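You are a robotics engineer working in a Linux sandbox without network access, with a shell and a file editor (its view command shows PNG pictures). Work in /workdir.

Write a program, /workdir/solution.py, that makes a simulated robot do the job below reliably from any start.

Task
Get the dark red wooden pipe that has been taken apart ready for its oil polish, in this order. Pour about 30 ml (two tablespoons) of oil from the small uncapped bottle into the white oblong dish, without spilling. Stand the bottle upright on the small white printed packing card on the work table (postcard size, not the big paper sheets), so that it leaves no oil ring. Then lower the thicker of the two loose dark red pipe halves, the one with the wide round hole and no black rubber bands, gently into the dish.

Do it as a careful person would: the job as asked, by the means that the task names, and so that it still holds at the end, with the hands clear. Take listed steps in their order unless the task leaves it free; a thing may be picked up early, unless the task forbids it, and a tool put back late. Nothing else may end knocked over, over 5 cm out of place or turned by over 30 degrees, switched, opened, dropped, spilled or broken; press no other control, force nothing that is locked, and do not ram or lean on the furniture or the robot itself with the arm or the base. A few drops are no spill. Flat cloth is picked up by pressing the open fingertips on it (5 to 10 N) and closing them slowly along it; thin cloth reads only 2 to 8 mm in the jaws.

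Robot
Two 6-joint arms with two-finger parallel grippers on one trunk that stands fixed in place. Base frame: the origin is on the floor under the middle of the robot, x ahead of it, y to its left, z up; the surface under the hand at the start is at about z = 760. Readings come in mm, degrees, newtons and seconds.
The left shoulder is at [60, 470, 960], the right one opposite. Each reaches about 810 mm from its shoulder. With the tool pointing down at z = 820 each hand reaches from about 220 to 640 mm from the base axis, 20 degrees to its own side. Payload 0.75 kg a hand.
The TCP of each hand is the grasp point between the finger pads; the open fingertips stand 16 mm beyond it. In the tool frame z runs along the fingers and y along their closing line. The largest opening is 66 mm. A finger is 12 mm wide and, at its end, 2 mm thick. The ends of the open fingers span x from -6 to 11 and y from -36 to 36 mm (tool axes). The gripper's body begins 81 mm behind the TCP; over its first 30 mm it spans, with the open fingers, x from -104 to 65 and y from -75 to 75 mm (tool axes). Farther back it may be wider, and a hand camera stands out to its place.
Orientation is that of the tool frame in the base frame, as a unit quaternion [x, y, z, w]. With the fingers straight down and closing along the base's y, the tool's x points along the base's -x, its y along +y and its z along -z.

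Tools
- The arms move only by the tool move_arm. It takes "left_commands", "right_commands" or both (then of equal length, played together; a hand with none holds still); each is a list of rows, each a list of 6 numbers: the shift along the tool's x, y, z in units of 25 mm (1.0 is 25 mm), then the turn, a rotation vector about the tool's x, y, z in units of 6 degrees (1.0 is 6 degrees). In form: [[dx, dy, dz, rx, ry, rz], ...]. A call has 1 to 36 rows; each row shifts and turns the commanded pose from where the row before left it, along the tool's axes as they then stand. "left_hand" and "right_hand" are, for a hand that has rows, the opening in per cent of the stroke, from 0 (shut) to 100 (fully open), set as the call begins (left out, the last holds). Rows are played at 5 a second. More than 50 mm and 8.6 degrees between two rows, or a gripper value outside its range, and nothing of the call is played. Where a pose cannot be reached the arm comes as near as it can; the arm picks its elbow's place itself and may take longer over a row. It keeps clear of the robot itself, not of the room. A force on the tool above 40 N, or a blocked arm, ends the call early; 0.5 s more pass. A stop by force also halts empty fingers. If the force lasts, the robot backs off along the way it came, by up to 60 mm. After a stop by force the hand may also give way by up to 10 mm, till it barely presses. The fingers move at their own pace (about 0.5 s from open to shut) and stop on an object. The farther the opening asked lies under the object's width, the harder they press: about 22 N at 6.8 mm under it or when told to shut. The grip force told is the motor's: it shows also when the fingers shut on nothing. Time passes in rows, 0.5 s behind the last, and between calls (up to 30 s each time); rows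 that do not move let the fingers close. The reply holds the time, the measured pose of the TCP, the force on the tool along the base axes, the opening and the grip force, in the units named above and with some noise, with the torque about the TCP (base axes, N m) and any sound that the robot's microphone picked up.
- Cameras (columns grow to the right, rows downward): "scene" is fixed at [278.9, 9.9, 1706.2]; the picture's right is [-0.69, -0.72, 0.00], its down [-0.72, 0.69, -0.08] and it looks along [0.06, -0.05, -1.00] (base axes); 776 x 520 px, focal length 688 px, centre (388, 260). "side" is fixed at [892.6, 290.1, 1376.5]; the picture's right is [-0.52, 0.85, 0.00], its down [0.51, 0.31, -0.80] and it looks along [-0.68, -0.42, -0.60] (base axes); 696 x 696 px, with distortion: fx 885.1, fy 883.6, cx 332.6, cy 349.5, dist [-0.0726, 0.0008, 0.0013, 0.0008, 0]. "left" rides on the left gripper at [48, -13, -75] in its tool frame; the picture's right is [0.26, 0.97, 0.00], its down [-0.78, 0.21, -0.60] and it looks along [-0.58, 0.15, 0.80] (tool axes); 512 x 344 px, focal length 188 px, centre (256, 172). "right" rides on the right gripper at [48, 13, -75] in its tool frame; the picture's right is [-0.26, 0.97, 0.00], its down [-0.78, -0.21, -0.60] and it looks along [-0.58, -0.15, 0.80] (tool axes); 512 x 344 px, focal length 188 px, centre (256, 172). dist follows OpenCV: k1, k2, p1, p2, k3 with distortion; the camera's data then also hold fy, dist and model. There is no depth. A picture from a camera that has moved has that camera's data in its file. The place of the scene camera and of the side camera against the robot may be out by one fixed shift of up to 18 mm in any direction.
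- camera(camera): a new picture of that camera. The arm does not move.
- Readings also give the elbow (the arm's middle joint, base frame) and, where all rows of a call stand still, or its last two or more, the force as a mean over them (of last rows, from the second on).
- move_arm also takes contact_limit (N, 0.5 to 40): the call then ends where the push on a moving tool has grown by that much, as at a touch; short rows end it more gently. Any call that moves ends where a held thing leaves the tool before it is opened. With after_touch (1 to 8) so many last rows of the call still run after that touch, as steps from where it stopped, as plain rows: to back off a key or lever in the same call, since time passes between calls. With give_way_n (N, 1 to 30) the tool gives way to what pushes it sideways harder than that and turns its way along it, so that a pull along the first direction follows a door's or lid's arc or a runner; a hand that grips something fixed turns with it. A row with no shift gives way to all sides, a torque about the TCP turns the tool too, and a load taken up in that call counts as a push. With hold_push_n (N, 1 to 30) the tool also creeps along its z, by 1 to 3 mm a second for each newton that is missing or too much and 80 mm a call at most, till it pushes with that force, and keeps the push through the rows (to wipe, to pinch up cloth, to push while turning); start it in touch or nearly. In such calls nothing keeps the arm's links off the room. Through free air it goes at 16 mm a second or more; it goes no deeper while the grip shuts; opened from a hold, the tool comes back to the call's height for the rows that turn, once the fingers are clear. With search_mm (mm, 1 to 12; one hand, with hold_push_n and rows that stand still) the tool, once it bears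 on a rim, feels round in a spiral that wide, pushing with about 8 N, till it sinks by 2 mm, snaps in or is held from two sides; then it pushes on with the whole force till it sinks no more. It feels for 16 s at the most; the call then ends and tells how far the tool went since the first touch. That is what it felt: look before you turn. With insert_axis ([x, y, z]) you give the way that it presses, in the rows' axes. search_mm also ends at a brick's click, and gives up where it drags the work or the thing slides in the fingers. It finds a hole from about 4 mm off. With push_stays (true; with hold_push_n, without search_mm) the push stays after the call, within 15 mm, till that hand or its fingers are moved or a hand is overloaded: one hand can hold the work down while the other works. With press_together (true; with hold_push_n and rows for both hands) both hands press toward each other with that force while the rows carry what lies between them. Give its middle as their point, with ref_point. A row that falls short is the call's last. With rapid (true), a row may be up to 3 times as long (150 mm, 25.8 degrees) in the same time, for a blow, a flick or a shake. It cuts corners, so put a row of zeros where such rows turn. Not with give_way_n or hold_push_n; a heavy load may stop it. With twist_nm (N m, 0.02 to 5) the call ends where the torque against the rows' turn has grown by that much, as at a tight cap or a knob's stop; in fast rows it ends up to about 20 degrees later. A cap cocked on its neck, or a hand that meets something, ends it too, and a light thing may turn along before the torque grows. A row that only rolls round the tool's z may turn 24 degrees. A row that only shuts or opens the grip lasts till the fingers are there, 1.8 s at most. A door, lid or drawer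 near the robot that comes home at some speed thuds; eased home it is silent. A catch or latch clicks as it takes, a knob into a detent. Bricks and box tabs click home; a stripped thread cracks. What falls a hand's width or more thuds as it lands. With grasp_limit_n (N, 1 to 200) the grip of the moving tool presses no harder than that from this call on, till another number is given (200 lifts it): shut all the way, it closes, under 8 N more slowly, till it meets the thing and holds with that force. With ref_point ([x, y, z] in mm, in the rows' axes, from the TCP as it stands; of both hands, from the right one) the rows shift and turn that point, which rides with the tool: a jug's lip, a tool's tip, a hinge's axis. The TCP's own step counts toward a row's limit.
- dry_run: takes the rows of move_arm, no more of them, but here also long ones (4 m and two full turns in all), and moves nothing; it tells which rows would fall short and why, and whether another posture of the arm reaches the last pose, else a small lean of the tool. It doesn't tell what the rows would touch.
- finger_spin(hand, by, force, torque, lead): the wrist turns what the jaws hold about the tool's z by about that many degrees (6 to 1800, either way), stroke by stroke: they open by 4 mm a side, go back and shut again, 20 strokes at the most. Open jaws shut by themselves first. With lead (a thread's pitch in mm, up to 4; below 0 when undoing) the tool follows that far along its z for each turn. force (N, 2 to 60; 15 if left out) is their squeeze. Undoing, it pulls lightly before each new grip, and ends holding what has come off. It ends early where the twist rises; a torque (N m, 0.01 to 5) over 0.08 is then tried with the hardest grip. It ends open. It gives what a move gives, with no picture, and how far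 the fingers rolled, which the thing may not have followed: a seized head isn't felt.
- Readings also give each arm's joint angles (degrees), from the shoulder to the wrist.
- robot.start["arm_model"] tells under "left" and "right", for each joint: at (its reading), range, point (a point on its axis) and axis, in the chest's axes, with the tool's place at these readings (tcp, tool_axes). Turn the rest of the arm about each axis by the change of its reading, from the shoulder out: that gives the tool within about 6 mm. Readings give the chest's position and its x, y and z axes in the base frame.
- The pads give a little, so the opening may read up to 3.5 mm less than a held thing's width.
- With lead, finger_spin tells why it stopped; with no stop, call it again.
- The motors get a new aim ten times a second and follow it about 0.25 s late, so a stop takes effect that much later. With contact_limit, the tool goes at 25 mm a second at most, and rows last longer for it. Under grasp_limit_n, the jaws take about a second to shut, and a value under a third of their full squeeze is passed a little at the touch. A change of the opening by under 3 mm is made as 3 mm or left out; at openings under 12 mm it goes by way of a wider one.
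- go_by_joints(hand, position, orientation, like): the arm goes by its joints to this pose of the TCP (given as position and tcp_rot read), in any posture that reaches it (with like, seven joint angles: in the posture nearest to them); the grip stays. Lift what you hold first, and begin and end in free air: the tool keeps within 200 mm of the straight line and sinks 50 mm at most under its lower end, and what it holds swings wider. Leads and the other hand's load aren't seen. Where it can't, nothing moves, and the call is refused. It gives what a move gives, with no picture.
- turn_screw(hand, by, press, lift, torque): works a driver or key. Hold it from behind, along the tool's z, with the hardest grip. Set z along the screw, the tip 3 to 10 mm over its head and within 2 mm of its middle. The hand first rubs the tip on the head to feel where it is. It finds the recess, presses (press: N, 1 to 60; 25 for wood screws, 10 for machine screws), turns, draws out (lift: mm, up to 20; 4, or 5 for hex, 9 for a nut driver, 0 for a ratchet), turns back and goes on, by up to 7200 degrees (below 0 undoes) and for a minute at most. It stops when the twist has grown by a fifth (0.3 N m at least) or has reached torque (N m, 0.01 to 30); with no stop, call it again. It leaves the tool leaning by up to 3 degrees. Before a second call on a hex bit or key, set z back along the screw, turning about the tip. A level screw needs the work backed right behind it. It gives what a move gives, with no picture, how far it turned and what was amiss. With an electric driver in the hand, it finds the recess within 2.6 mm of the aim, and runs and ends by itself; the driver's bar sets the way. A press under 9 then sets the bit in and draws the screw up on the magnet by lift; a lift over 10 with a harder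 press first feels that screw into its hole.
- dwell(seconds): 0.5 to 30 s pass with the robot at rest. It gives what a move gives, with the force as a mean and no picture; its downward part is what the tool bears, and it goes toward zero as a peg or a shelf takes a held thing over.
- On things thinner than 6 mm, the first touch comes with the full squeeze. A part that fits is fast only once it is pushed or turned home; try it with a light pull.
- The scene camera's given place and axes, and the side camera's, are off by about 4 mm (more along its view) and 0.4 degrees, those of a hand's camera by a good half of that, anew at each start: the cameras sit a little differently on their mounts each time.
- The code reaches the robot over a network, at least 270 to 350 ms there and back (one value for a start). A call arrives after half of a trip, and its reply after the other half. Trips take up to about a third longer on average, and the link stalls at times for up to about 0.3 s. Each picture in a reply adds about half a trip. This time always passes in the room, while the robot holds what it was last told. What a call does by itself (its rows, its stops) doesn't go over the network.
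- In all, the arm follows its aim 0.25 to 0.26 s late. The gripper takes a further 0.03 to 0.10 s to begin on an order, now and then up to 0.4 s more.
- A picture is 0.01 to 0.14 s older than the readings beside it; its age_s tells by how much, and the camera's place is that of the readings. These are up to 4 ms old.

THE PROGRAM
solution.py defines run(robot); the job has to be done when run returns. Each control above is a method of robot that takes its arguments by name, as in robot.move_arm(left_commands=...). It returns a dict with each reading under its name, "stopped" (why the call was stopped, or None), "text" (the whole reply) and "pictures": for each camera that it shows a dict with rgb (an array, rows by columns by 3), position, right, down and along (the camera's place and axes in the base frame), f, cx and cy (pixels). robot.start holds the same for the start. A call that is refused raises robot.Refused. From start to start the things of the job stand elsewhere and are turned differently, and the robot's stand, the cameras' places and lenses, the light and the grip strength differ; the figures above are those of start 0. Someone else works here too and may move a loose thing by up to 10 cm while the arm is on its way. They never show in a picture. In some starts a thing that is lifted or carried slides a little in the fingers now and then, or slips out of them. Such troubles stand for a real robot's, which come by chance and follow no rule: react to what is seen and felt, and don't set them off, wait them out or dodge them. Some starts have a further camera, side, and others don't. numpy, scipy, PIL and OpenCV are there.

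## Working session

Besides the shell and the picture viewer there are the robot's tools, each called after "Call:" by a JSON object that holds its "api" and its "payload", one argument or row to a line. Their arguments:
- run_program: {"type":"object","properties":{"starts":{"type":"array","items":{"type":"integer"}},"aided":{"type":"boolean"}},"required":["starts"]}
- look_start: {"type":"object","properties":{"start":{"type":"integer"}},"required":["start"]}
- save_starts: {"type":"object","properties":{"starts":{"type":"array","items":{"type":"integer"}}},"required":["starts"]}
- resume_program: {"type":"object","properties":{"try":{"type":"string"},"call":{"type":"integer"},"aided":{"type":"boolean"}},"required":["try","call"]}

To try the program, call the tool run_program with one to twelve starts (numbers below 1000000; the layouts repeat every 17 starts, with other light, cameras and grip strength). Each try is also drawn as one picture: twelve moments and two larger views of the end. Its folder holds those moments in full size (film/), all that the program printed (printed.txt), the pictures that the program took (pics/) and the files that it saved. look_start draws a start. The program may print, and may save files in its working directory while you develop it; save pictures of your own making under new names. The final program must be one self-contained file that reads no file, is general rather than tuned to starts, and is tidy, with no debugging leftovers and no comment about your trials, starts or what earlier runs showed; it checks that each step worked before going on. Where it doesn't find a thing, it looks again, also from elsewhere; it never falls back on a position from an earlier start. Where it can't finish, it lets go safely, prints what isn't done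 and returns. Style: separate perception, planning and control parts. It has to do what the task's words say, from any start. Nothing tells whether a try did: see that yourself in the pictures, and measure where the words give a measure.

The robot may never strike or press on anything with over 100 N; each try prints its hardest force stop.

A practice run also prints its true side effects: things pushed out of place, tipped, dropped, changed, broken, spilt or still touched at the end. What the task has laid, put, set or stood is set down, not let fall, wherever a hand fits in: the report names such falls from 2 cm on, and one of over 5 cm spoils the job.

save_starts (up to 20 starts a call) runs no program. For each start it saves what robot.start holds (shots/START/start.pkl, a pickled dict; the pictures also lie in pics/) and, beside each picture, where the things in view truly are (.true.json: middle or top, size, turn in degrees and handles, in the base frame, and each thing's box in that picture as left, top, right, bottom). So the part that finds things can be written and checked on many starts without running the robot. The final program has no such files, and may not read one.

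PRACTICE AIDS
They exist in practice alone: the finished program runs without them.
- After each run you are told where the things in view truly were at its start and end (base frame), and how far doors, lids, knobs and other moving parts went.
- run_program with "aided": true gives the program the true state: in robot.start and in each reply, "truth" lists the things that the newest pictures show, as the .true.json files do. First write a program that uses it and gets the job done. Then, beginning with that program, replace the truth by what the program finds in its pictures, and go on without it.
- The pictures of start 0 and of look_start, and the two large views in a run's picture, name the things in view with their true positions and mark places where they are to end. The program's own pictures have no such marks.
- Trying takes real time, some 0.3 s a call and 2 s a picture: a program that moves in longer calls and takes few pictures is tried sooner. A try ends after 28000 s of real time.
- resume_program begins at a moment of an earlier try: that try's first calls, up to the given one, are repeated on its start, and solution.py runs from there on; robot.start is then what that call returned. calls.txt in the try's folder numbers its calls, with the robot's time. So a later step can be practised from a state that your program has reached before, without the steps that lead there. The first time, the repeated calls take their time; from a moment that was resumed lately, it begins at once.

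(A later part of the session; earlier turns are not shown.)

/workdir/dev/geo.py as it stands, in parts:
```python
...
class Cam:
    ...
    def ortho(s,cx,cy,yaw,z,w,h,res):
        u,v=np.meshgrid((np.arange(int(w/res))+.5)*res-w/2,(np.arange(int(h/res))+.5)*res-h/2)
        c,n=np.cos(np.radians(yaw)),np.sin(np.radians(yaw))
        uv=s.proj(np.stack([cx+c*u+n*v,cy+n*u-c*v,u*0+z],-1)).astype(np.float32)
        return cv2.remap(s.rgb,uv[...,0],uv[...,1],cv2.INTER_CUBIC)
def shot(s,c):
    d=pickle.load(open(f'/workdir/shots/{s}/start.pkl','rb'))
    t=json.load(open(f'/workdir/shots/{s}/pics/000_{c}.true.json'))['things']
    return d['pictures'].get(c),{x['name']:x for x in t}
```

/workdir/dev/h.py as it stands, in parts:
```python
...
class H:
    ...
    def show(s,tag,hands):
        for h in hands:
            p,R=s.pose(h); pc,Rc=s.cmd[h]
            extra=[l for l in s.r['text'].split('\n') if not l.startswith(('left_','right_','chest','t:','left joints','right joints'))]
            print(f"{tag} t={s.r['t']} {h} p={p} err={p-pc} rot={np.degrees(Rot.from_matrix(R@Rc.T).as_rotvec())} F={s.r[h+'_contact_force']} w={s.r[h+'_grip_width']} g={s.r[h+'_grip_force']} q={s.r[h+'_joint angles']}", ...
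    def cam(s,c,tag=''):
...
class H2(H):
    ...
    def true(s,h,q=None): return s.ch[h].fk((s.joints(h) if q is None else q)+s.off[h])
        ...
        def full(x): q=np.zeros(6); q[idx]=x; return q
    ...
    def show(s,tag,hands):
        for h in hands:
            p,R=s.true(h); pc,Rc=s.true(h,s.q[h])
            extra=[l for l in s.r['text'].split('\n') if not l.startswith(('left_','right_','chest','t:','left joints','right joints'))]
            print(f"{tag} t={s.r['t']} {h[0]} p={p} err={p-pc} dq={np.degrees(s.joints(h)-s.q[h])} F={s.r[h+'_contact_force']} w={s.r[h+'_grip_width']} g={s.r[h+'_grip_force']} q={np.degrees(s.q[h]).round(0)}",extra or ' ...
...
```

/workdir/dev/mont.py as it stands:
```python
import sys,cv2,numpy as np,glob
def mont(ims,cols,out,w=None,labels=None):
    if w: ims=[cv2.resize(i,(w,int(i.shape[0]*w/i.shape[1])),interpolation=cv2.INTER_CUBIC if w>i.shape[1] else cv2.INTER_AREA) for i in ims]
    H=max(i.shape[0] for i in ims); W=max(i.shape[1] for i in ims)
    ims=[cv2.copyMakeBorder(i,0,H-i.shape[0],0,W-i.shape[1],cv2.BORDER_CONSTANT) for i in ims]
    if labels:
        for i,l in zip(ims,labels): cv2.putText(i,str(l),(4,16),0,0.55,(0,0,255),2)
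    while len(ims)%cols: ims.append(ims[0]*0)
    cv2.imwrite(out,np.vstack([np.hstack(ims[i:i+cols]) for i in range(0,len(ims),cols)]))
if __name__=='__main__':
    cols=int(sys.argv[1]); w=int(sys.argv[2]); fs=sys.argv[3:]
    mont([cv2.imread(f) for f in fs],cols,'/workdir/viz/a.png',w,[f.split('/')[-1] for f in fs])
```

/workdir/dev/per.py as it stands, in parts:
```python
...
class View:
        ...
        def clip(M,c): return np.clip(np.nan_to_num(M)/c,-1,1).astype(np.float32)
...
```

View /workdir/viz/a.png

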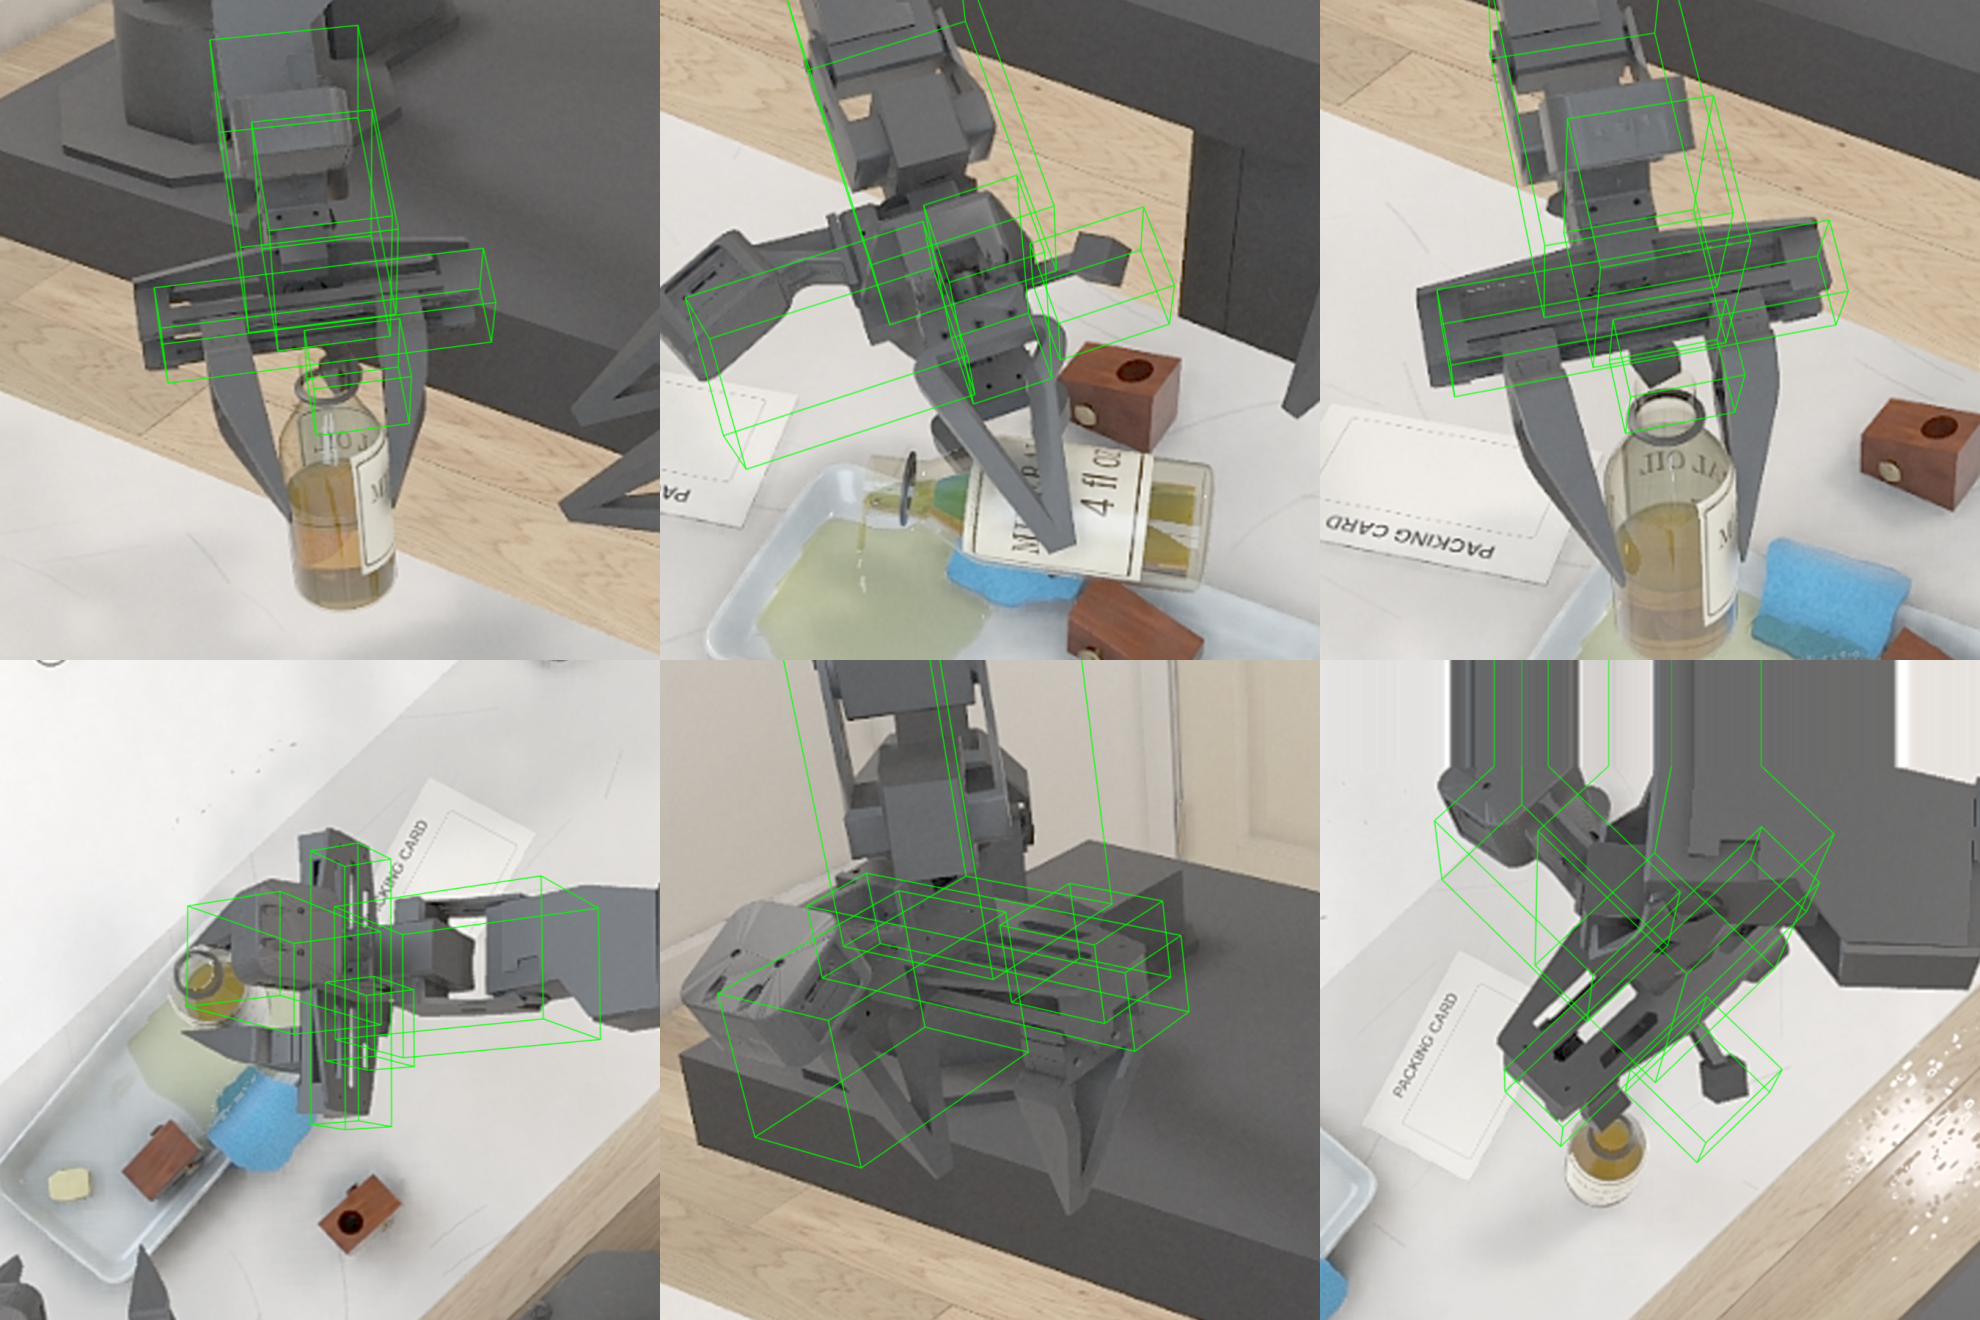

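View /workdir/viz/b.png

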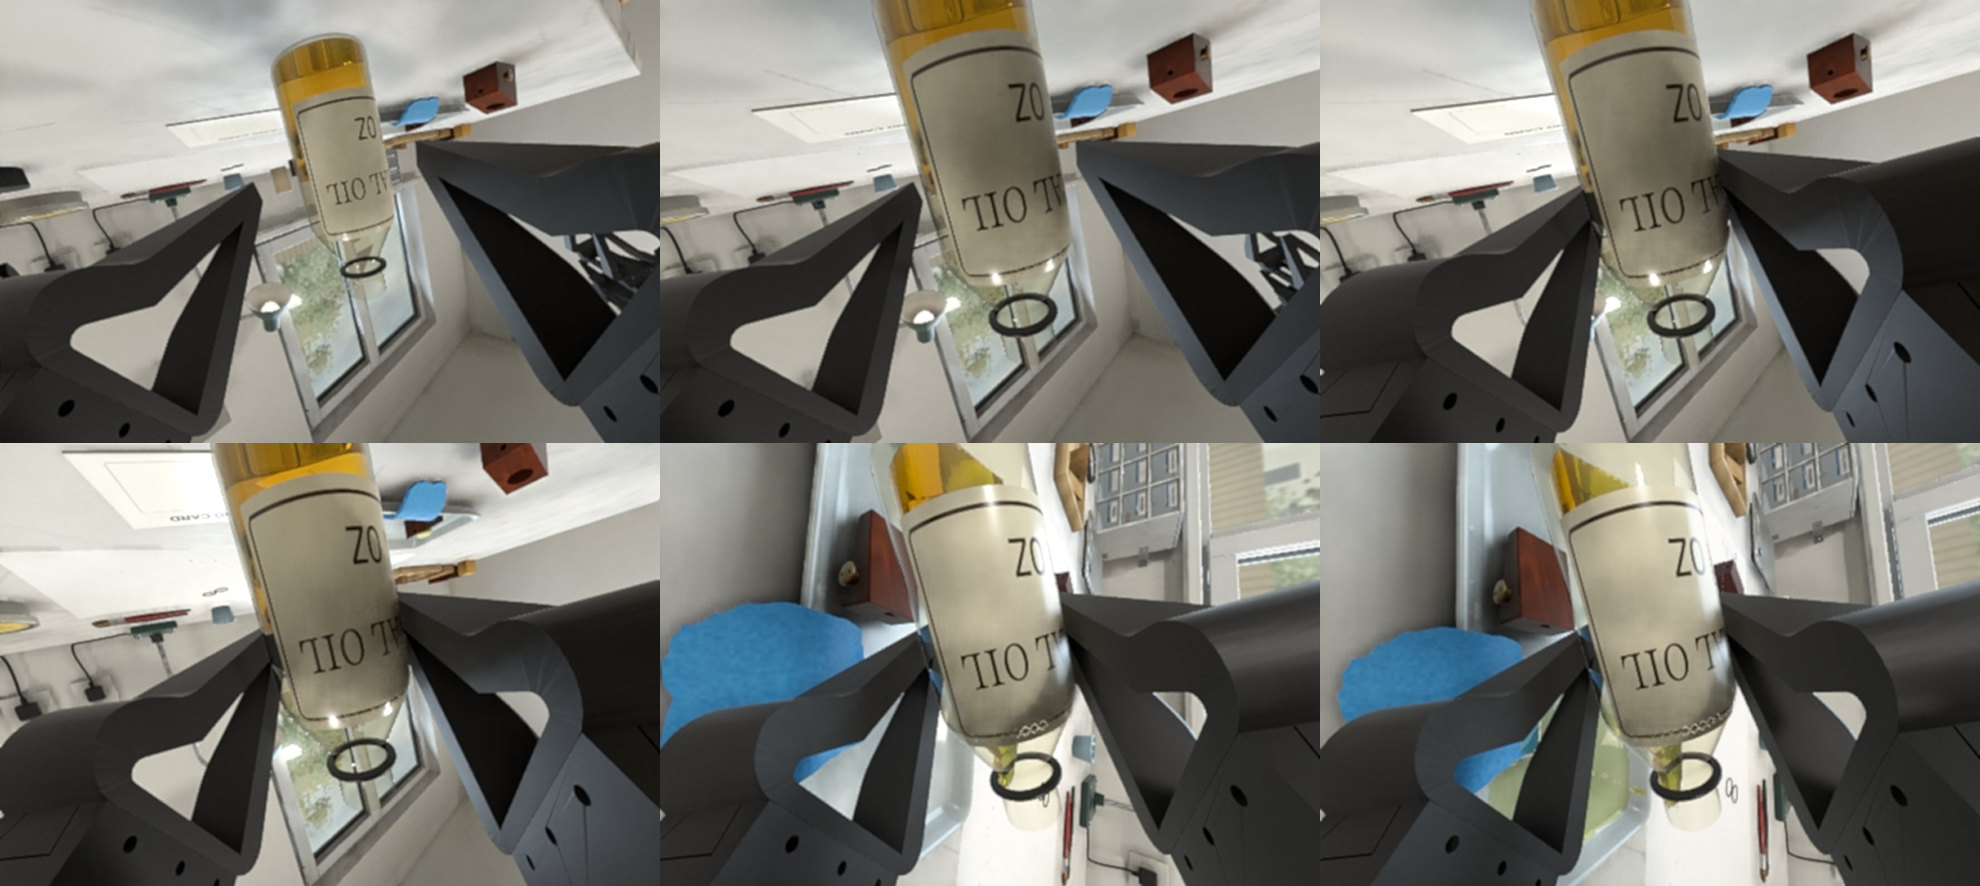

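```bash
cd /workdir; ls runs/006_start0; head -c 1500 runs/006_start0/calls.txt; echo; cat runs/006_start0/pics/012_left.json; echo; tail -c 1200 runs/006_start0/printed.txt; cat runs/006_start0/dbg.txt | cut -c1-210 | head -30
```

```text
calls.txt
dbg.txt
film
film.png
log.pkl
pics
printed.txt
solution.py
1 9.1 s move_arm
2 10.5 s move_arm
3 13.8 s move_arm
4 16.0 s move_arm
5 19.5 s move_arm
6 27.6 s move_arm
7 29.9 s move_arm
8 30.2 s camera
9 30.8 s camera
10 31.3 s camera
11 33.9 s move_arm
12 34.2 s camera
13 34.7 s camera
14 35.2 s camera
15 37.4 s move_arm
16 37.8 s camera
17 38.3 s camera
18 38.8 s camera
19 41.0 s move_arm
20 41.3 s camera
21 41.8 s camera
22 42.3 s camera
23 44.5 s move_arm
24 44.8 s camera
25 45.3 s camera
26 45.9 s camera
27 48.1 s move_arm
28 48.4 s camera
29 48.9 s camera
30 49.4 s camera
31 51.7 s move_arm
32 52.0 s camera
33 52.5 s camera
34 53.1 s camera
35 55.4 s move_arm
36 55.7 s camera
37 56.2 s camera
38 56.7 s camera
39 59.1 s move_arm
40 59.5 s camera
41 60.0 s camera
42 60.5 s camera
43 62.9 s move_arm
44 63.3 s camera
45 63.8 s camera
46 64.3 s camera
47 70.3 s move_arm
48 70.6 s camera
49 71.2 s camera
50 71.7 s camera

{"position": [351.2, 211.1, 895.4], "right": [0.5152, 0.8372, -0.1834], "down": [0.129, 0.1358, 0.9823], "along": [0.8473, -0.5298, -0.0381], "f": 187.9, "cx": 256.0, "cy": 172.0, "age_s": 0.065}
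IK miss 68.28580117184869
66 65.7 65 [470.0, 61.0, 838.0] [471.3  63.4 835.9] []
69 68.7 68 [471.0, 63.0, 835.0] [472.   65.1 833.9] []
72 71.8 71 [471.0, 64.0, 833.0] [472.5  66.  831.2] []
75 75.0 74 [472.0, 66.0, 830.0] [473.6  68.  828.6] []
78 77.5 76 [473.0, 65.0, 830.0] [473.9  67.7 827.5] []
81 80.8 80 [474.0, 67.0, 831.0] [474.3  69.3 829.3] []
84 83.4 82 [475.0, 67.0, 832.0] [476.2  69.4 830.1] []
87 86.6 86 [477.0, 68.0, 834.0] [476.7  70.3 831.1] []
90 89.3 88 [478.0, 68.0, 835.0] [478.5  70.8 832.7] []
pre t=10.5 l p=[329.5 299.3 996.1] err=[-0.5 -0.7 -3.9] dq=[-0.1  0.5  0.3  0.5 -0.3 -0.2] F=[7.9, -6.6, 1.7] w=66.1 g=0.0 q=[ 33. -24. 131.   0.  42.  -3.] 
pre t=10.5 r p=[ 323.4 -194.4  828.7] err=[0.7 0.1 4.7] dq=[-0.1 -0.8  0.2 -0.1 -0.1 -0.4] F=[-0.6, -2.5, 10.4] w=66.1 g=0.0 q=[ 49.  25. 151.   0. -61.   2.] 
in t=13.8 r p=[ 371.6 -143.3  820. ] err=[0.6 0.5 6. ] dq=[ 0.1 -0.8  0.2  0.2 -0.3  0.3] F=[-3.5, -8.1, 6.1] w=66.1 g=0.1 q=[ 49.  30. 137.   0. -52.   1.] 
shut t=16.0 r p=[ 371.6 -142.   820. ] err=[0.5 1.8 6. ] dq=[ 0.1 -0.8  0.  -0.1  0.   0.3] F=[-3.8, -4.1, 4.2] w=43.0 g=21.9 q=[ 49.  30. 137.   0. -52.   1.] 
lift t=19.5 r p=[ 371.  -141.7  886.6] err=[-0.1  2.1 -7.4] dq=[ 0.3  1.3 -0.5  0.3 -0.   0.1] F=[6.3, 8.6, -13.7] w=43.0 g=21.2 q=[ 48.  13. 138.   0. -36.   0.] 
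over t=29.9 l p=[430.3 170.6 884.4] err=[0.3 0.6 4.4] dq=[-0.2 -0.7  0.1 -1.6  0.2  1.7] F=[-3.4, 3.6, 5.5] w=66.1 g=0.1 q=[ 40.  14. 126.   0. -11.  -2.] 
over t=29.9 r p=[475.   66.1 863.2] err=[ 0.1 -0.6  2.4] dq=[-0.1 -0.4  0.  -0.9  0.7  0.6] F=[-5.9, -9.6, 4.4] w=42.0 g=19.9 q=[ 53.  46.  81.   0. -12.  68.] 
t66 t=33.9 r p=[474.4  67.  834.7] err=[-1.1 -1.4  0.7] dq=[ 0.  -0.5  0.3  0.3  0.9 -0.4] F=[-8.9, -13.4, 6.0] w=42.0 g=20.3 q=[ 54.  50.  80.   0. -14.  73.] 
t69 t=37.4 r p=[475.2  68.8 832.8] err=[-0.9 -0.9  1.6] dq=[-0.  -0.4  0.3 -0.3  0.4  0. ] F=[-8.8, -14.0, 6.6] w=42.0 g=20.4 q=[ 54.  50.  79.   0. -14.  76.] 
t72 t=41.0 r p=[475.8  69.6 830. ] err=[-1.1 -1.1  1.7] dq=[-0.  -0.5  0.5 -0.4  0.4  0.2] F=[-8.0, -9.2, 4.4] w=42.0 g=20.3 q=[ 54.  51.  79.   0. -14.  80.] 
t75 t=44.5 r p=[476.9  71.5 827.5] err=[-1.  -0.1  2.1] dq=[-0.  -0.4  0.2 -0.8  0.4  0.8] F=[-6.9, -11.7, 4.8] w=42.0 g=21.1 q=[ 54.  52.  78.   0. -15.  83.] 
t78 t=48.1 r p=[477.3  71.2 826.3] err=[-1.7 -1.3 -0.5] dq=[ 0.  -0.3  0.5 -0.1  0.2 -0.3] F=[-9.4, -14.2, 4.0] w=42.0 g=20.6 q=[ 54.  52.  78.   0. -14.  87.] 
t81 t=51.7 r p=[477.6  72.8 828.1] err=[-2.6 -0.3 -2. ] dq=[ 0.1 -0.1  0.4 -0.8  0.3  0.6] F=[-10.3, -12.4, 2.6] w=42.0 g=20.8 q=[ 54.  51.  77.   0. -14.  90.] 
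t84 t=55.4 r p=[479.6  72.8 828.8] err=[-2.1 -0.9 -4.5] dq=[ 0.1  0.2  0.3 -0.3  0.  -0.1] F=[-6.1, -6.3, 0.3] w=42.0 g=19.7 q=[ 53.  51.  77.   0. -13.  94.] 
t87 t=59.1 r p=[480.2  73.6 829.8] err=[-3.1 -0.4 -6.7] dq=[ 0.2  0.4  0.3 -0.2  0.1  0.1] F=[-9.5, -10.0, 1.0] w=42.0 g=21.1 q=[ 53.  51.  77.   0. -12.  98.] 
t90 t=62.9 r p=[482.   74.1 831.4] err=[-3.1 -0.2 -8.4] dq=[ 0.2  0.5  0.1  0.   0.4 -0.2] F=[-6.3, -6.8, -0.9] w=42.0 g=20.5 q=[ 53.  51.  76.   0. -12. 101.] 
back t=70.3 r p=[505.6  18.  849. ] err=[ -2.8   0.  -20.9] dq=[ 0.1  1.9 -0.6 -0.3  0.8  0.5] F=[13.3, 13.8, -8.1] w=42.0 g=20.1 q=[ 49.  43.  86.   0. -13.  -1.] 
```

```bash
cd /workdir; python3 - <<'E'
import pickle,json,numpy as np
for s in range(17):
    d=pickle.load(open(f'shots/{s}/start.pkl','rb'))
    T={}
    for c in d['pictures']:
        for t in json.load(open(f'shots/{s}/pics/000_{c}.true.json'))['things']: T.setdefault(t['name'],t)
    f=lambda n:(T[n]['centre'][:2]+[T[n].get('yaw')]) if n in T else None
    print(s,'b',f('bottle of mineral oil'),'d',f('oblong dish'),'c',f('packing card'),'w',f('padauk pipe bowl'),'cam',np.round(d['pictures']['scene']['position']),'side' in d['pictures'],np.round(d['left_position']),np.round(d['right_position']),d['chest position'])
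E
```

```text
0 b [369.0, -146.0, -111.0] d [494.0, 74.0, 97.0] c [477.0, -131.0, -72.0] w [360.0, 40.0, -90.0] cam [ 279.   10. 1706.] True [ 264.  121. 1094.] [ 383. -169.  984.] [-0.1, 0.0, 960.0]
1 b [348.0, -78.0, -72.0] d [402.0, 112.0, -90.0] c [455.0, -76.0, 2.0] w [310.0, 90.0, -90.0] cam [ 542.  116. 1670.] True [ 297.  193. 1107.] [ 342.  -91. 1004.] [0.0, -0.1, 960.1]
2 b [396.0, -61.0, 159.0] d [435.0, 110.0, -90.0] c [479.0, -111.0, -84.0] w [303.0, 154.0, 161.0] cam [ 574.   49. 1680.] True [ 305.  180. 1068.] [ 334. -117.  983.] [-0.1, -0.0, 960.2]
3 b [395.0, -150.0, -90.0] d [485.0, 60.0, -90.0] c [515.0, -160.0, -90.0] w [360.0, 40.0, -90.0] cam [ 427.  243. 1670.] True [ 278.   83. 1068.] [ 334. -119.  983.] [0.1, 0.1, 959.9]
4 b [295.0, -150.0, -90.0] d [385.0, 60.0, -90.0] c [415.0, -160.0, -90.0] w [260.0, 40.0, -90.0] cam [  33.  -24. 1698.] True [ 333.  120. 1021.] [ 304. -181. 1110.] [-0.0, 0.1, 960.0]
5 b [345.0, -150.0, -90.0] d [435.0, 60.0, -90.0] c [465.0, -160.0, -90.0] w [310.0, 40.0, -90.0] cam [ 111.  216. 1666.] True [383. 166. 983.] [ 323. -145. 1028.] [-0.1, -0.2, 960.2]
6 b [295.0, -150.0, -90.0] d [385.0, 60.0, -90.0] c [415.0, -160.0, -90.0] w [260.0, 40.0, -90.0] cam [ 612.   59. 2005.] True [332. 124. 982.] [ 269. -108. 1086.] [0.0, 0.1, 959.9]
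7 b [384.0, -52.0, 130.0] d [485.0, 60.0, -90.0] c [482.0, -154.0, -17.0] w [358.0, 128.0, 108.0] cam [ 697. -210. 1992.] True [ 331.  124. 1008.] [ 324. -143. 1036.] [0.0, 0.1, 959.9]
8 b [295.0, -100.0, -90.0] d [385.0, 110.0, -90.0] c [415.0, -110.0, -90.0] w [260.0, 90.0, -90.0] cam [ 522.   41. 1668.] True [ 358.  217. 1062.] [ 276.  -88. 1055.] [0.2, 0.1, 960.1]
9 b [390.0, -193.0, -19.0] d [418.0, 43.0, 102.0] c [465.0, -160.0, -90.0] w [310.0, 40.0, -90.0] cam [ 402. -228. 1686.] True [ 330.  126. 1023.] [ 319. -154. 1034.] [0.2, -0.0, 960.1]
10 b [379.0, -66.0, -38.0] d [449.0, 112.0, 92.0] c [465.0, -110.0, -90.0] w [310.0, 90.0, -90.0] cam [ 514.   42. 1689.] True [ 323.  145. 1053.] [ 344.  -85. 1012.] [-0.1, -0.1, 959.9]
11 b [285.0, -69.0, -159.0] d [403.0, 95.0, 86.0] c [399.0, -117.0, -5.0] w [260.0, 40.0, -90.0] cam [ 314.  110. 1713.] True [ 359.  215. 1066.] [ 334. -117. 1017.] [-0.1, -0.0, 959.9]
12 b [295.0, -150.0, -90.0] d [385.0, 60.0, -90.0] c [415.0, -160.0, -90.0] w [260.0, 40.0, -90.0] cam [-146.  -81. 2007.] True [ 342.   94. 1038.] [ 365. -205. 1008.] [0.0, 0.1, 959.8]
13 b [363.0, -163.0, -30.0] d [435.0, 10.0, -90.0] c [454.0, -179.0, -90.0] w [324.0, 54.0, 151.0] cam [ 561.  -25. 1665.] True [389. 154. 983.] [ 316. -159. 1078.] [0.1, 0.1, 960.0]
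14 b [340.0, -125.0, -69.0] d [426.0, 92.0, 86.0] c [433.0, -136.0, -77.0] w [310.0, 90.0, -90.0] cam [ 186.  150. 1703.] True [ 367.  201. 1038.] [341. -94. 982.] [-0.1, -0.1, 959.9]
15 b [328.0, -99.0, 62.0] d [426.0, 106.0, -87.0] c [439.0, -102.0, 100.0] w [302.0, 130.0, 68.0] cam [  94.  198. 1680.] True [ 363.  207. 1011.] [ 274.  -96. 1055.] [-0.0, -0.0, 960.2]
16 b [338.0, -104.0, 23.0] d [435.0, 110.0, -90.0] c [457.0, -107.0, -57.0] w [302.0, 181.0, -102.0] cam [ 149.  160. 1712.] True [ 348.  233. 1063.] [344. -84. 982.] [-0.0, 0.2, 960.1]
```

```bash
cd /workdir; python3 - <<'E'
import sys; sys.path.insert(0,'dev')
from geo import *; from mont import mont
ims=[]
for s in range(17):
    p,T=shot(s,'side')
    ims.append(np.ascontiguousarray(Cam(p).ortho(440,10,90,765,560,400,1.4)[:,:,::-1]))
mont(ims,5,'viz/a.png',400,list(range(17)))
E
```

```text
(no output)
```

View /workdir/viz/a.png

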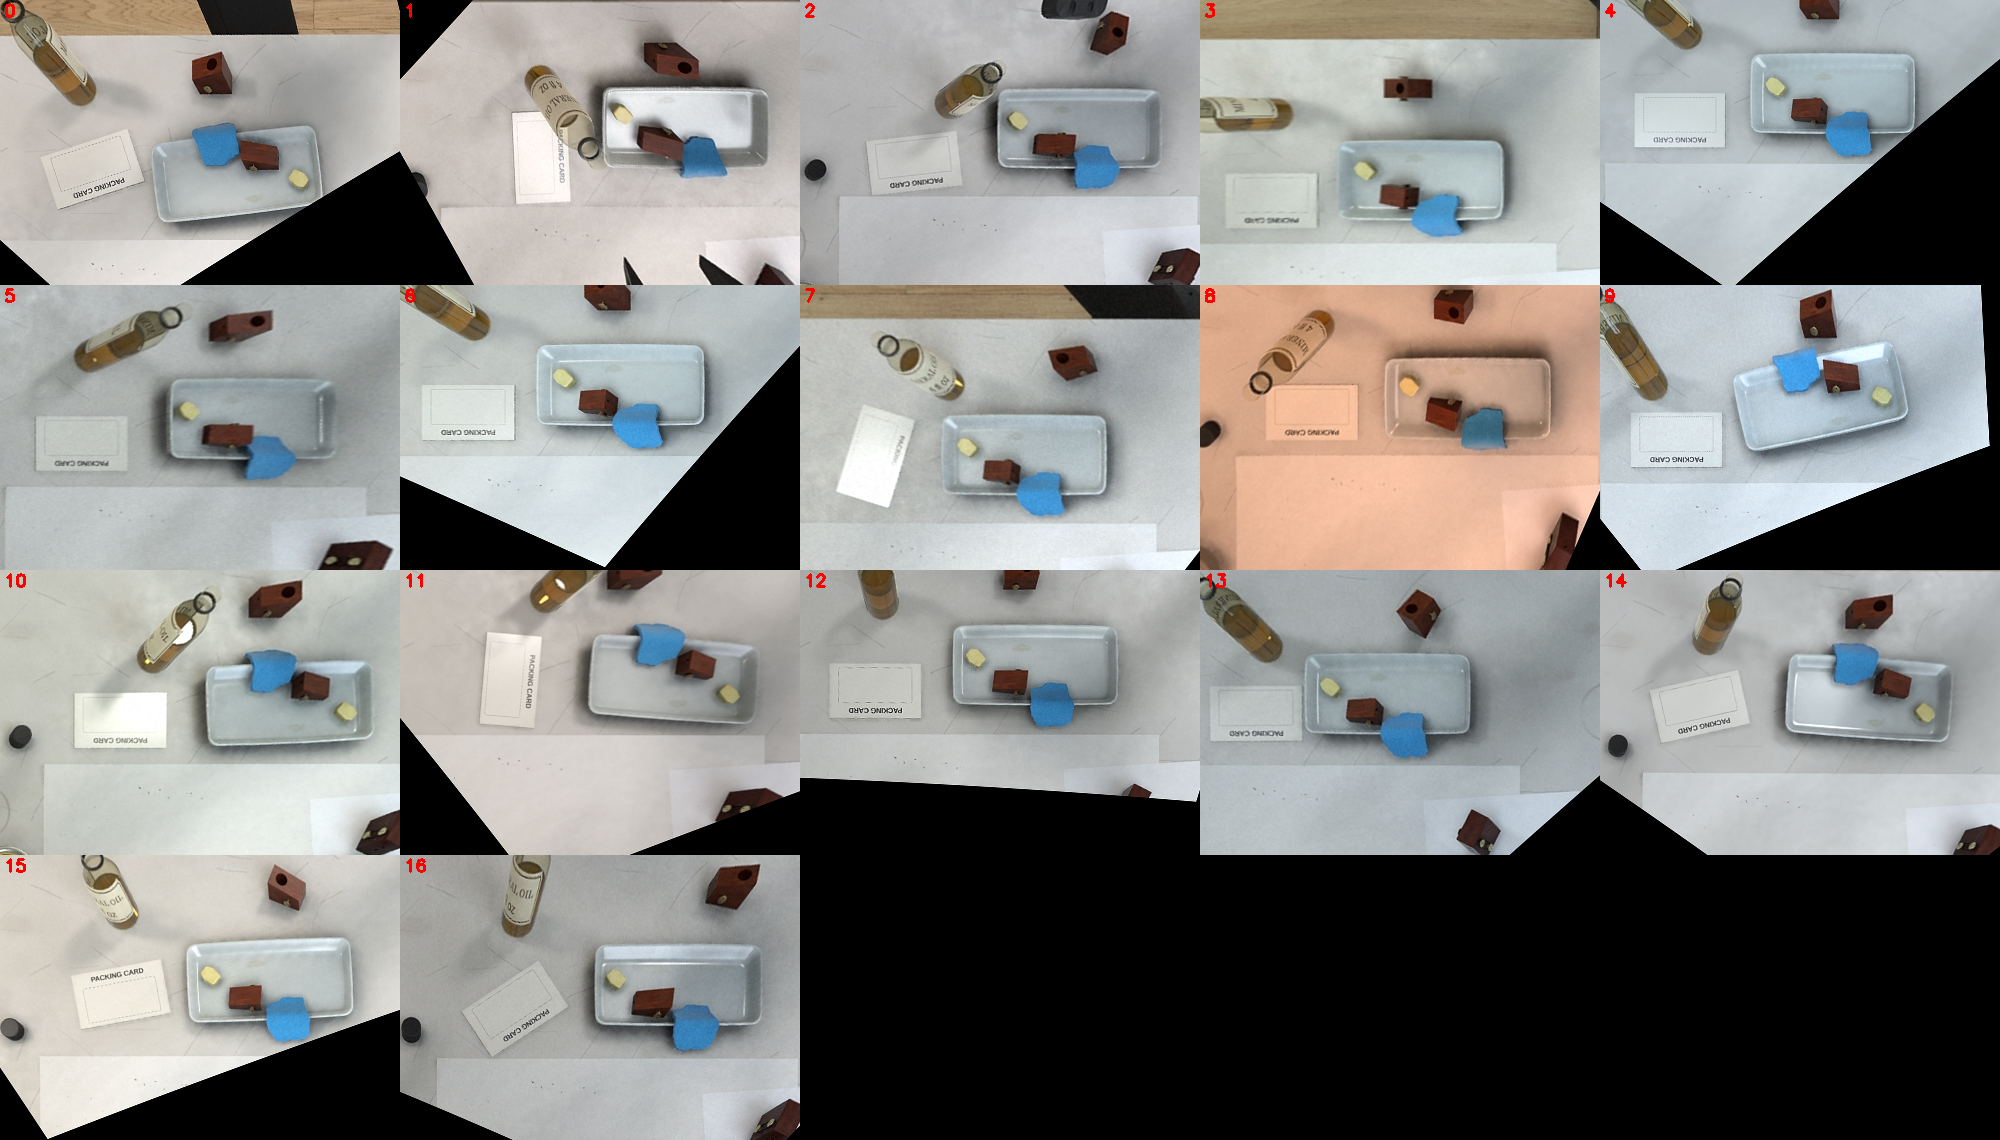

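```bash
cd /workdir; cat > src/a_base.py <<'E'
"""Oil a wooden pipe: pour 30 ml into the dish, stand the bottle on the card, lay the pipe bowl in the dish.

The file has three parts. Perception fits the known shapes of the things to the pictures, and with
them the errors of the arms' joint readings. Planning picks grips, spots and paths that keep clear
of everything. Control moves the arms, and checks each step before it goes on.
Lengths are in mm, angles in radians, places in the robot's base frame.
"""
import itertools
from collections import namedtuple
from functools import lru_cache

import cv2
import numpy as np
from scipy import ndimage
from scipy.spatial import cKDTree
from scipy.spatial.transform import Rotation

DEG = np.pi / 180
UP = np.array([0.0, 0.0, 1.0])
HANDS = ("left", "right")

OIL_WANTED = 30.0          # ml
PUDDLE_DEPTH = 2.2         # the depth to which the oil spreads on a flat floor
TABLE_Z = 760.0
FULL_OPENING = 66.0

DISH_HALF = (112.0, 55.0)
DISH_RIM_HALF = (110.2, 52.4)
DISH_FLOOR_HALF = (100.0, 43.0)
DISH_FLOOR_Z, DISH_RIM_Z, DISH_CONTENTS_Z = 4.0, 16.0, 28.0
CARD_HALF, CARD_Z = (63.5, 38.0), 1.8
BOTTLE_RADIUS, BOTTLE_HEIGHT, SHOULDER_Z = 23.0, 123.0, 90.0
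OIL_RADIUS, OIL_BOTTOM_Z, LABEL_Z = 20.6, 3.0, 20.0
RING_RADIUS, RING_Z = 11.6, 108.0
BOWL_HALF = (22.2, 12.7)   # a wedge, tall at its -x end, where the hole is
BOWL_TALL, BOWL_LOW, BOWL_PINS_HALF = 34.7, 22.6, 18.5
HOLE_X, HOLE_RADIUS = -7.6, 7.3


class Failure(Exception):
    """A step that cannot be done."""


class Setback(Failure):
    """A step that did not work, and may be tried again."""


def unit(v):
    v = np.asarray(v, float)
    return v / np.maximum(np.linalg.norm(v, axis=-1, keepdims=True), 1e-12)


def turn(rotvec):
    return cv2.Rodrigues(np.asarray(rotvec, float))[0]


def yawed(angle):
    return turn(UP * angle)


def rotvec(matrix):
    return Rotation.from_matrix(matrix).as_rotvec()


def bearing(v):
    return np.arctan2(v[1], v[0])


class Pose(namedtuple("Pose", "p R")):
    """A place and an orientation; the columns of R are the frame's axes."""

    def apply(self, points):
        return np.asarray(points, float) @ self.R.T + self.p

    def inverse(self):
        return Pose(-self.R.T @ self.p, self.R.T)

    def __matmul__(self, other):
        return Pose(self.apply(other.p), self.R @ other.R)

    def shifted(self, by):
        return Pose(self.p + by, self.R)

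    def to(self, goal):
        """The shift and the rotation vector that lead to the goal."""
        return np.concatenate([goal.p - self.p, rotvec(goal.R @ self.R.T)])


def small_move(six):
    return Pose(np.asarray(six[:3], float), turn(six[3:]))


def read_pose(reading, hand):
    return Pose(np.array(reading[hand + "_position"], float),
                Rotation.from_quat(reading[hand + "_tcp_rot"]).as_matrix())


def slab(*sections):
    """The corners of a convex body, from its cross-sections (z, least x, most x, least y, most y)."""
    return np.array([[x, y, z] for z, x0, x1, y0, y1 in sections for x in (x0, x1) for y in (y0, y1)], float)


def block(xs, ys, zs):
    return slab((zs[0], *xs, *ys), (zs[1], *xs, *ys))


PLATFORM = block((-300, 187), (-700, 700), (780, 852))
PALM = [block((-30, 28), (-75, 75), (-135, -81)), block((-125, -30), (-26, 26), (-155, -92)),
        block((28, 65), (-25, 25), (-97, -73)), block((-35, 35), (-35, 35), (-220, -135))]


def fingers(opening):
    y = opening / 2
    tip, middle, root = (17, -7, 10, y, y + 4), (-35, -20, 20, y, y + 22), (-81, -32, 32, y, y + 34)
    return [body * [1, side, 1] for body in (slab(tip, middle), slab(middle, root)) for side in (-1, 1)]


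class Chain:
    """The kinematics of one arm: waist, shoulder, elbow, forearm roll, wrist pitch and wrist roll."""

    FOREARM_ROLL = 3
    LEVER = np.array([1.0, 1.0, 1.0, 120.0, 120.0, 120.0])

    def __init__(self, start, hand):
        model = start["arm_model"][hand]
        chest = Pose(np.array(start["chest position"], float), np.array(start["chest axes"], float).T)
        limits = np.radians(model["range"])
        self.hand = hand
        self.moving = np.flatnonzero(limits[:, 1] > limits[:, 0])
        self.limits = limits[self.moving] + [5 * DEG, -5 * DEG]
        self.zero = np.radians(model["at"])[self.moving]
        self.points = chest.apply(np.array(model["point"])[self.moving])
        self.axes = unit(np.array(model["axis"])[self.moving] @ chest.R.T)
        self.tool = Pose(chest.apply(model["tcp"]),
                         Rotation.from_matrix(chest.R @ np.array(model["tool_axes"]).T).as_matrix())
        self.shoulder = self.points[1]

    def read(self, reading):
        return np.radians(reading[self.hand + "_joint angles"])[self.moving]

    def links(self, q):
        """The tool's pose, and a point and the direction of each joint's axis."""
        pose, points, axes = Pose(np.zeros(3), np.eye(3)), [], []
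        for point, axis, angle in zip(self.points, self.axes, q - self.zero):
            points.append(pose.apply(point))
            axes.append(pose.R @ axis)
            step = turn(axis * angle)
            pose = pose @ Pose(point - step @ point, step)
        return pose @ self.tool, np.array(points), np.array(axes)

    def pose(self, q):
        return self.links(q)[0]

    def limbs(self, q):
        """The upper arm and the forearm as convex bodies."""
        _, points, axes = self.links(q)
        frames = [(points[1], points[2], 55), (points[2], points[4], 40)]
        return [Pose(a, np.column_stack([axes[2], np.cross(unit(b - a), axes[2]), unit(b - a)])).apply(
            block((-half, half), (-half, half), (-25, np.linalg.norm(b - a) + 25))) for a, b, half in frames]

    def step(self, q, error, roll_damping):
        """The change of the joints that makes good a small error of the tool's pose."""
        pose, points, axes = self.links(q)
        slopes = np.vstack([np.cross(axes, pose.p - points).T, axes.T]) * self.LEVER[:, None]
        damping = np.full(6, 4.0)
        damping[self.FOREARM_ROLL] = roll_damping
        return np.linalg.solve(slopes.T @ slopes + np.diag(damping ** 2), slopes.T @ (error * self.LEVER))

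    def solve(self, goal):
        """The joints that reach the goal, without rolling the forearm if that will do; None if out of reach."""
        swing = bearing(goal.apply(-100 * UP) - self.shoulder) - bearing(self.points[4] - self.shoulder)
        q = np.array([self.zero[0] + swing * np.sign(self.axes[0, 2]), 25 * DEG, 100 * DEG, 0, 0, 0])
        for roll_damping in (1e6, 4.0):
            for _ in range(20):
                error = self.pose(q).to(goal)
                step = self.step(q, error, roll_damping)
                if np.abs(step).max() < 2e-4:
                    break
                q = np.clip(q + step * min(1, 0.7 / np.abs(step).max()), *self.limits.T)
            if np.linalg.norm(error[:3]) < 0.6 and np.linalg.norm(error[3:]) < 1.5 * DEG:
                return q
        return None
E
cat > src/b_perception.py <<'E'


# ======================================================================================
# Perception
# ======================================================================================

# An edge is seen in a colour channel, as a step down towards its outer side or as a line of some
# width; "full" is the contrast that counts as certain. Each part of a shape is checked by itself.
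Look = namedtuple("Look", "channel sign width full")
Edge = namedtuple("Edge", "points along outward look part")

RIM_LINE = Look("light", 1, 2.4, 0.03)
CARD_STEP = Look("light", 1, 0, 0.02)
WOOD_STEP = Look("green", -1, 0, 0.25)
RING_LINE = Look("red", -1, 3.2, 0.25)
OIL_STEP = Look("yellowness", 1, 0, 0.25)


def straight_edge(a, b, outward, look, part, spacing):
    count = max(2, int(np.linalg.norm(b - a) / spacing))
    points = a + np.outer((np.arange(count) + 0.5) / count, b - a)
    return Edge(points, np.tile(unit(b - a), (count, 1)), np.tile(unit(outward), (count, 1)), look, part)


def round_edge(centre, radius, angles, look, part):
    outward = np.column_stack([np.cos(angles), np.sin(angles), 0 * angles])
    return Edge(centre + radius * outward, np.cross(UP, outward), outward, look, part)


def rectangle_edges(eye, half, corner, z, look):
    """The sides of a flat thing, unless the eye looks at it too flatly."""
    edges = []
    for k in range(4 if unit(eye)[2] > 0.35 else 0):
        out, run = half[k % 2], half[1 - k % 2] - corner
        side = Pose(UP * z, yawed(k * np.pi / 2))
        edges.append(straight_edge(*side.apply([[out, -run, 0], [out, run, 0]]), side.R[:, 0], look, k, 5))
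    return edges


def dish_edges(eye):
    edges = rectangle_edges(eye, DISH_RIM_HALF, 13, DISH_RIM_Z, RIM_LINE)
    for edge in edges:
        bulge = 1.2 * (1 - np.linspace(-1, 1, len(edge.points)) ** 2)
        edge.points[:] += bulge[:, None] * edge.outward
    return edges


def card_edges(eye):
    return rectangle_edges(eye, CARD_HALF, 1, CARD_Z, CARD_STEP)


def bowl_top(x):
    return (BOWL_TALL + BOWL_LOW) / 2 - (BOWL_TALL - BOWL_LOW) * x / (2 * BOWL_HALF[0])


BOWL_CORNERS = np.array([[sx * BOWL_HALF[0], sy * BOWL_HALF[1], top * bowl_top(sx * BOWL_HALF[0])]
                         for sx in (-1, 1) for sy in (-1, 1) for top in (0, 1)])
BOWL_FACES = [(0, 1, 3, 2), (4, 6, 7, 5), (0, 4, 5, 1), (2, 3, 7, 6), (0, 2, 6, 4), (1, 5, 7, 3)]
BOWL_NORMALS = [unit(np.cross(BOWL_CORNERS[b] - BOWL_CORNERS[a], BOWL_CORNERS[c] - BOWL_CORNERS[b]))
                for a, b, c, _ in BOWL_FACES]


def bowl_edges(eye):
    """The wedge's outline as seen from the eye, and the rim of its hole."""
    facing = [normal @ unit(eye - BOWL_CORNERS[face[0]]) for face, normal in zip(BOWL_FACES, BOWL_NORMALS)]
    edges = []
    for i, j in itertools.combinations(range(6), 2):
        ends = sorted(set(BOWL_FACES[i]) & set(BOWL_FACES[j]))
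        if len(ends) == 2 and facing[i] * facing[j] < 0:
            edges.append(straight_edge(*BOWL_CORNERS[ends], BOWL_NORMALS[i] + BOWL_NORMALS[j], WOOD_STEP, "outline", 3))
    if facing[-1] > 0.4:
        hole = round_edge([HOLE_X, 0, 0], HOLE_RADIUS, np.arange(14) * np.pi / 7, WOOD_STEP, "hole")
        hole.points[:, 2] = bowl_top(hole.points[:, 0])
        edges.append(hole)
    return edges


def bottle_edges(eye):
    """The black ring on the neck and, from the side, the outline of the oil under the label."""
    edges = [round_edge(UP * RING_Z, RING_RADIUS, np.arange(28) * np.pi / 14, RING_LINE, "ring")]
    distance = np.hypot(*eye[:2])
    if distance > max(1.5 * BOTTLE_RADIUS, 0.8 * eye[2]):
        half = np.arccos(OIL_RADIUS / distance)
        near_side = bearing(eye) + np.linspace(-0.8, 0.8, 12) * half
        foot = round_edge(UP * OIL_BOTTOM_Z, OIL_RADIUS, near_side, OIL_STEP, "oil")
        label = round_edge(UP * LABEL_Z, BOTTLE_RADIUS, near_side, OIL_STEP, "oil")
        edges += [foot._replace(outward=unit(foot.outward - UP)), label._replace(outward=0 * label.outward + UP)]
        for angle in (bearing(eye) - half, bearing(eye) + half):
            out = yawed(angle)[:, 0]
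            edges.append(straight_edge(OIL_RADIUS * out + 5 * UP, OIL_RADIUS * out + 17 * UP, out, OIL_STEP, "oil", 2))
    return edges


BOTTLE_CORNERS = np.vstack([round_edge(UP * z, radius, np.arange(12) * np.pi / 6, None, None).points for radius, z in (
    (BOTTLE_RADIUS, 0), (BOTTLE_RADIUS, SHOULDER_Z / 2), (BOTTLE_RADIUS, SHOULDER_Z), (RING_RADIUS, BOTTLE_HEIGHT))])
SHAPES = {"dish": dish_edges, "card": card_edges, "bowl": bowl_edges, "bottle": bottle_edges}
HULLS = {"bowl": BOWL_CORNERS, "bottle": BOTTLE_CORNERS}


class Picture:
    """One picture with its lens, the camera's place as told, and its white-balanced colour channels."""

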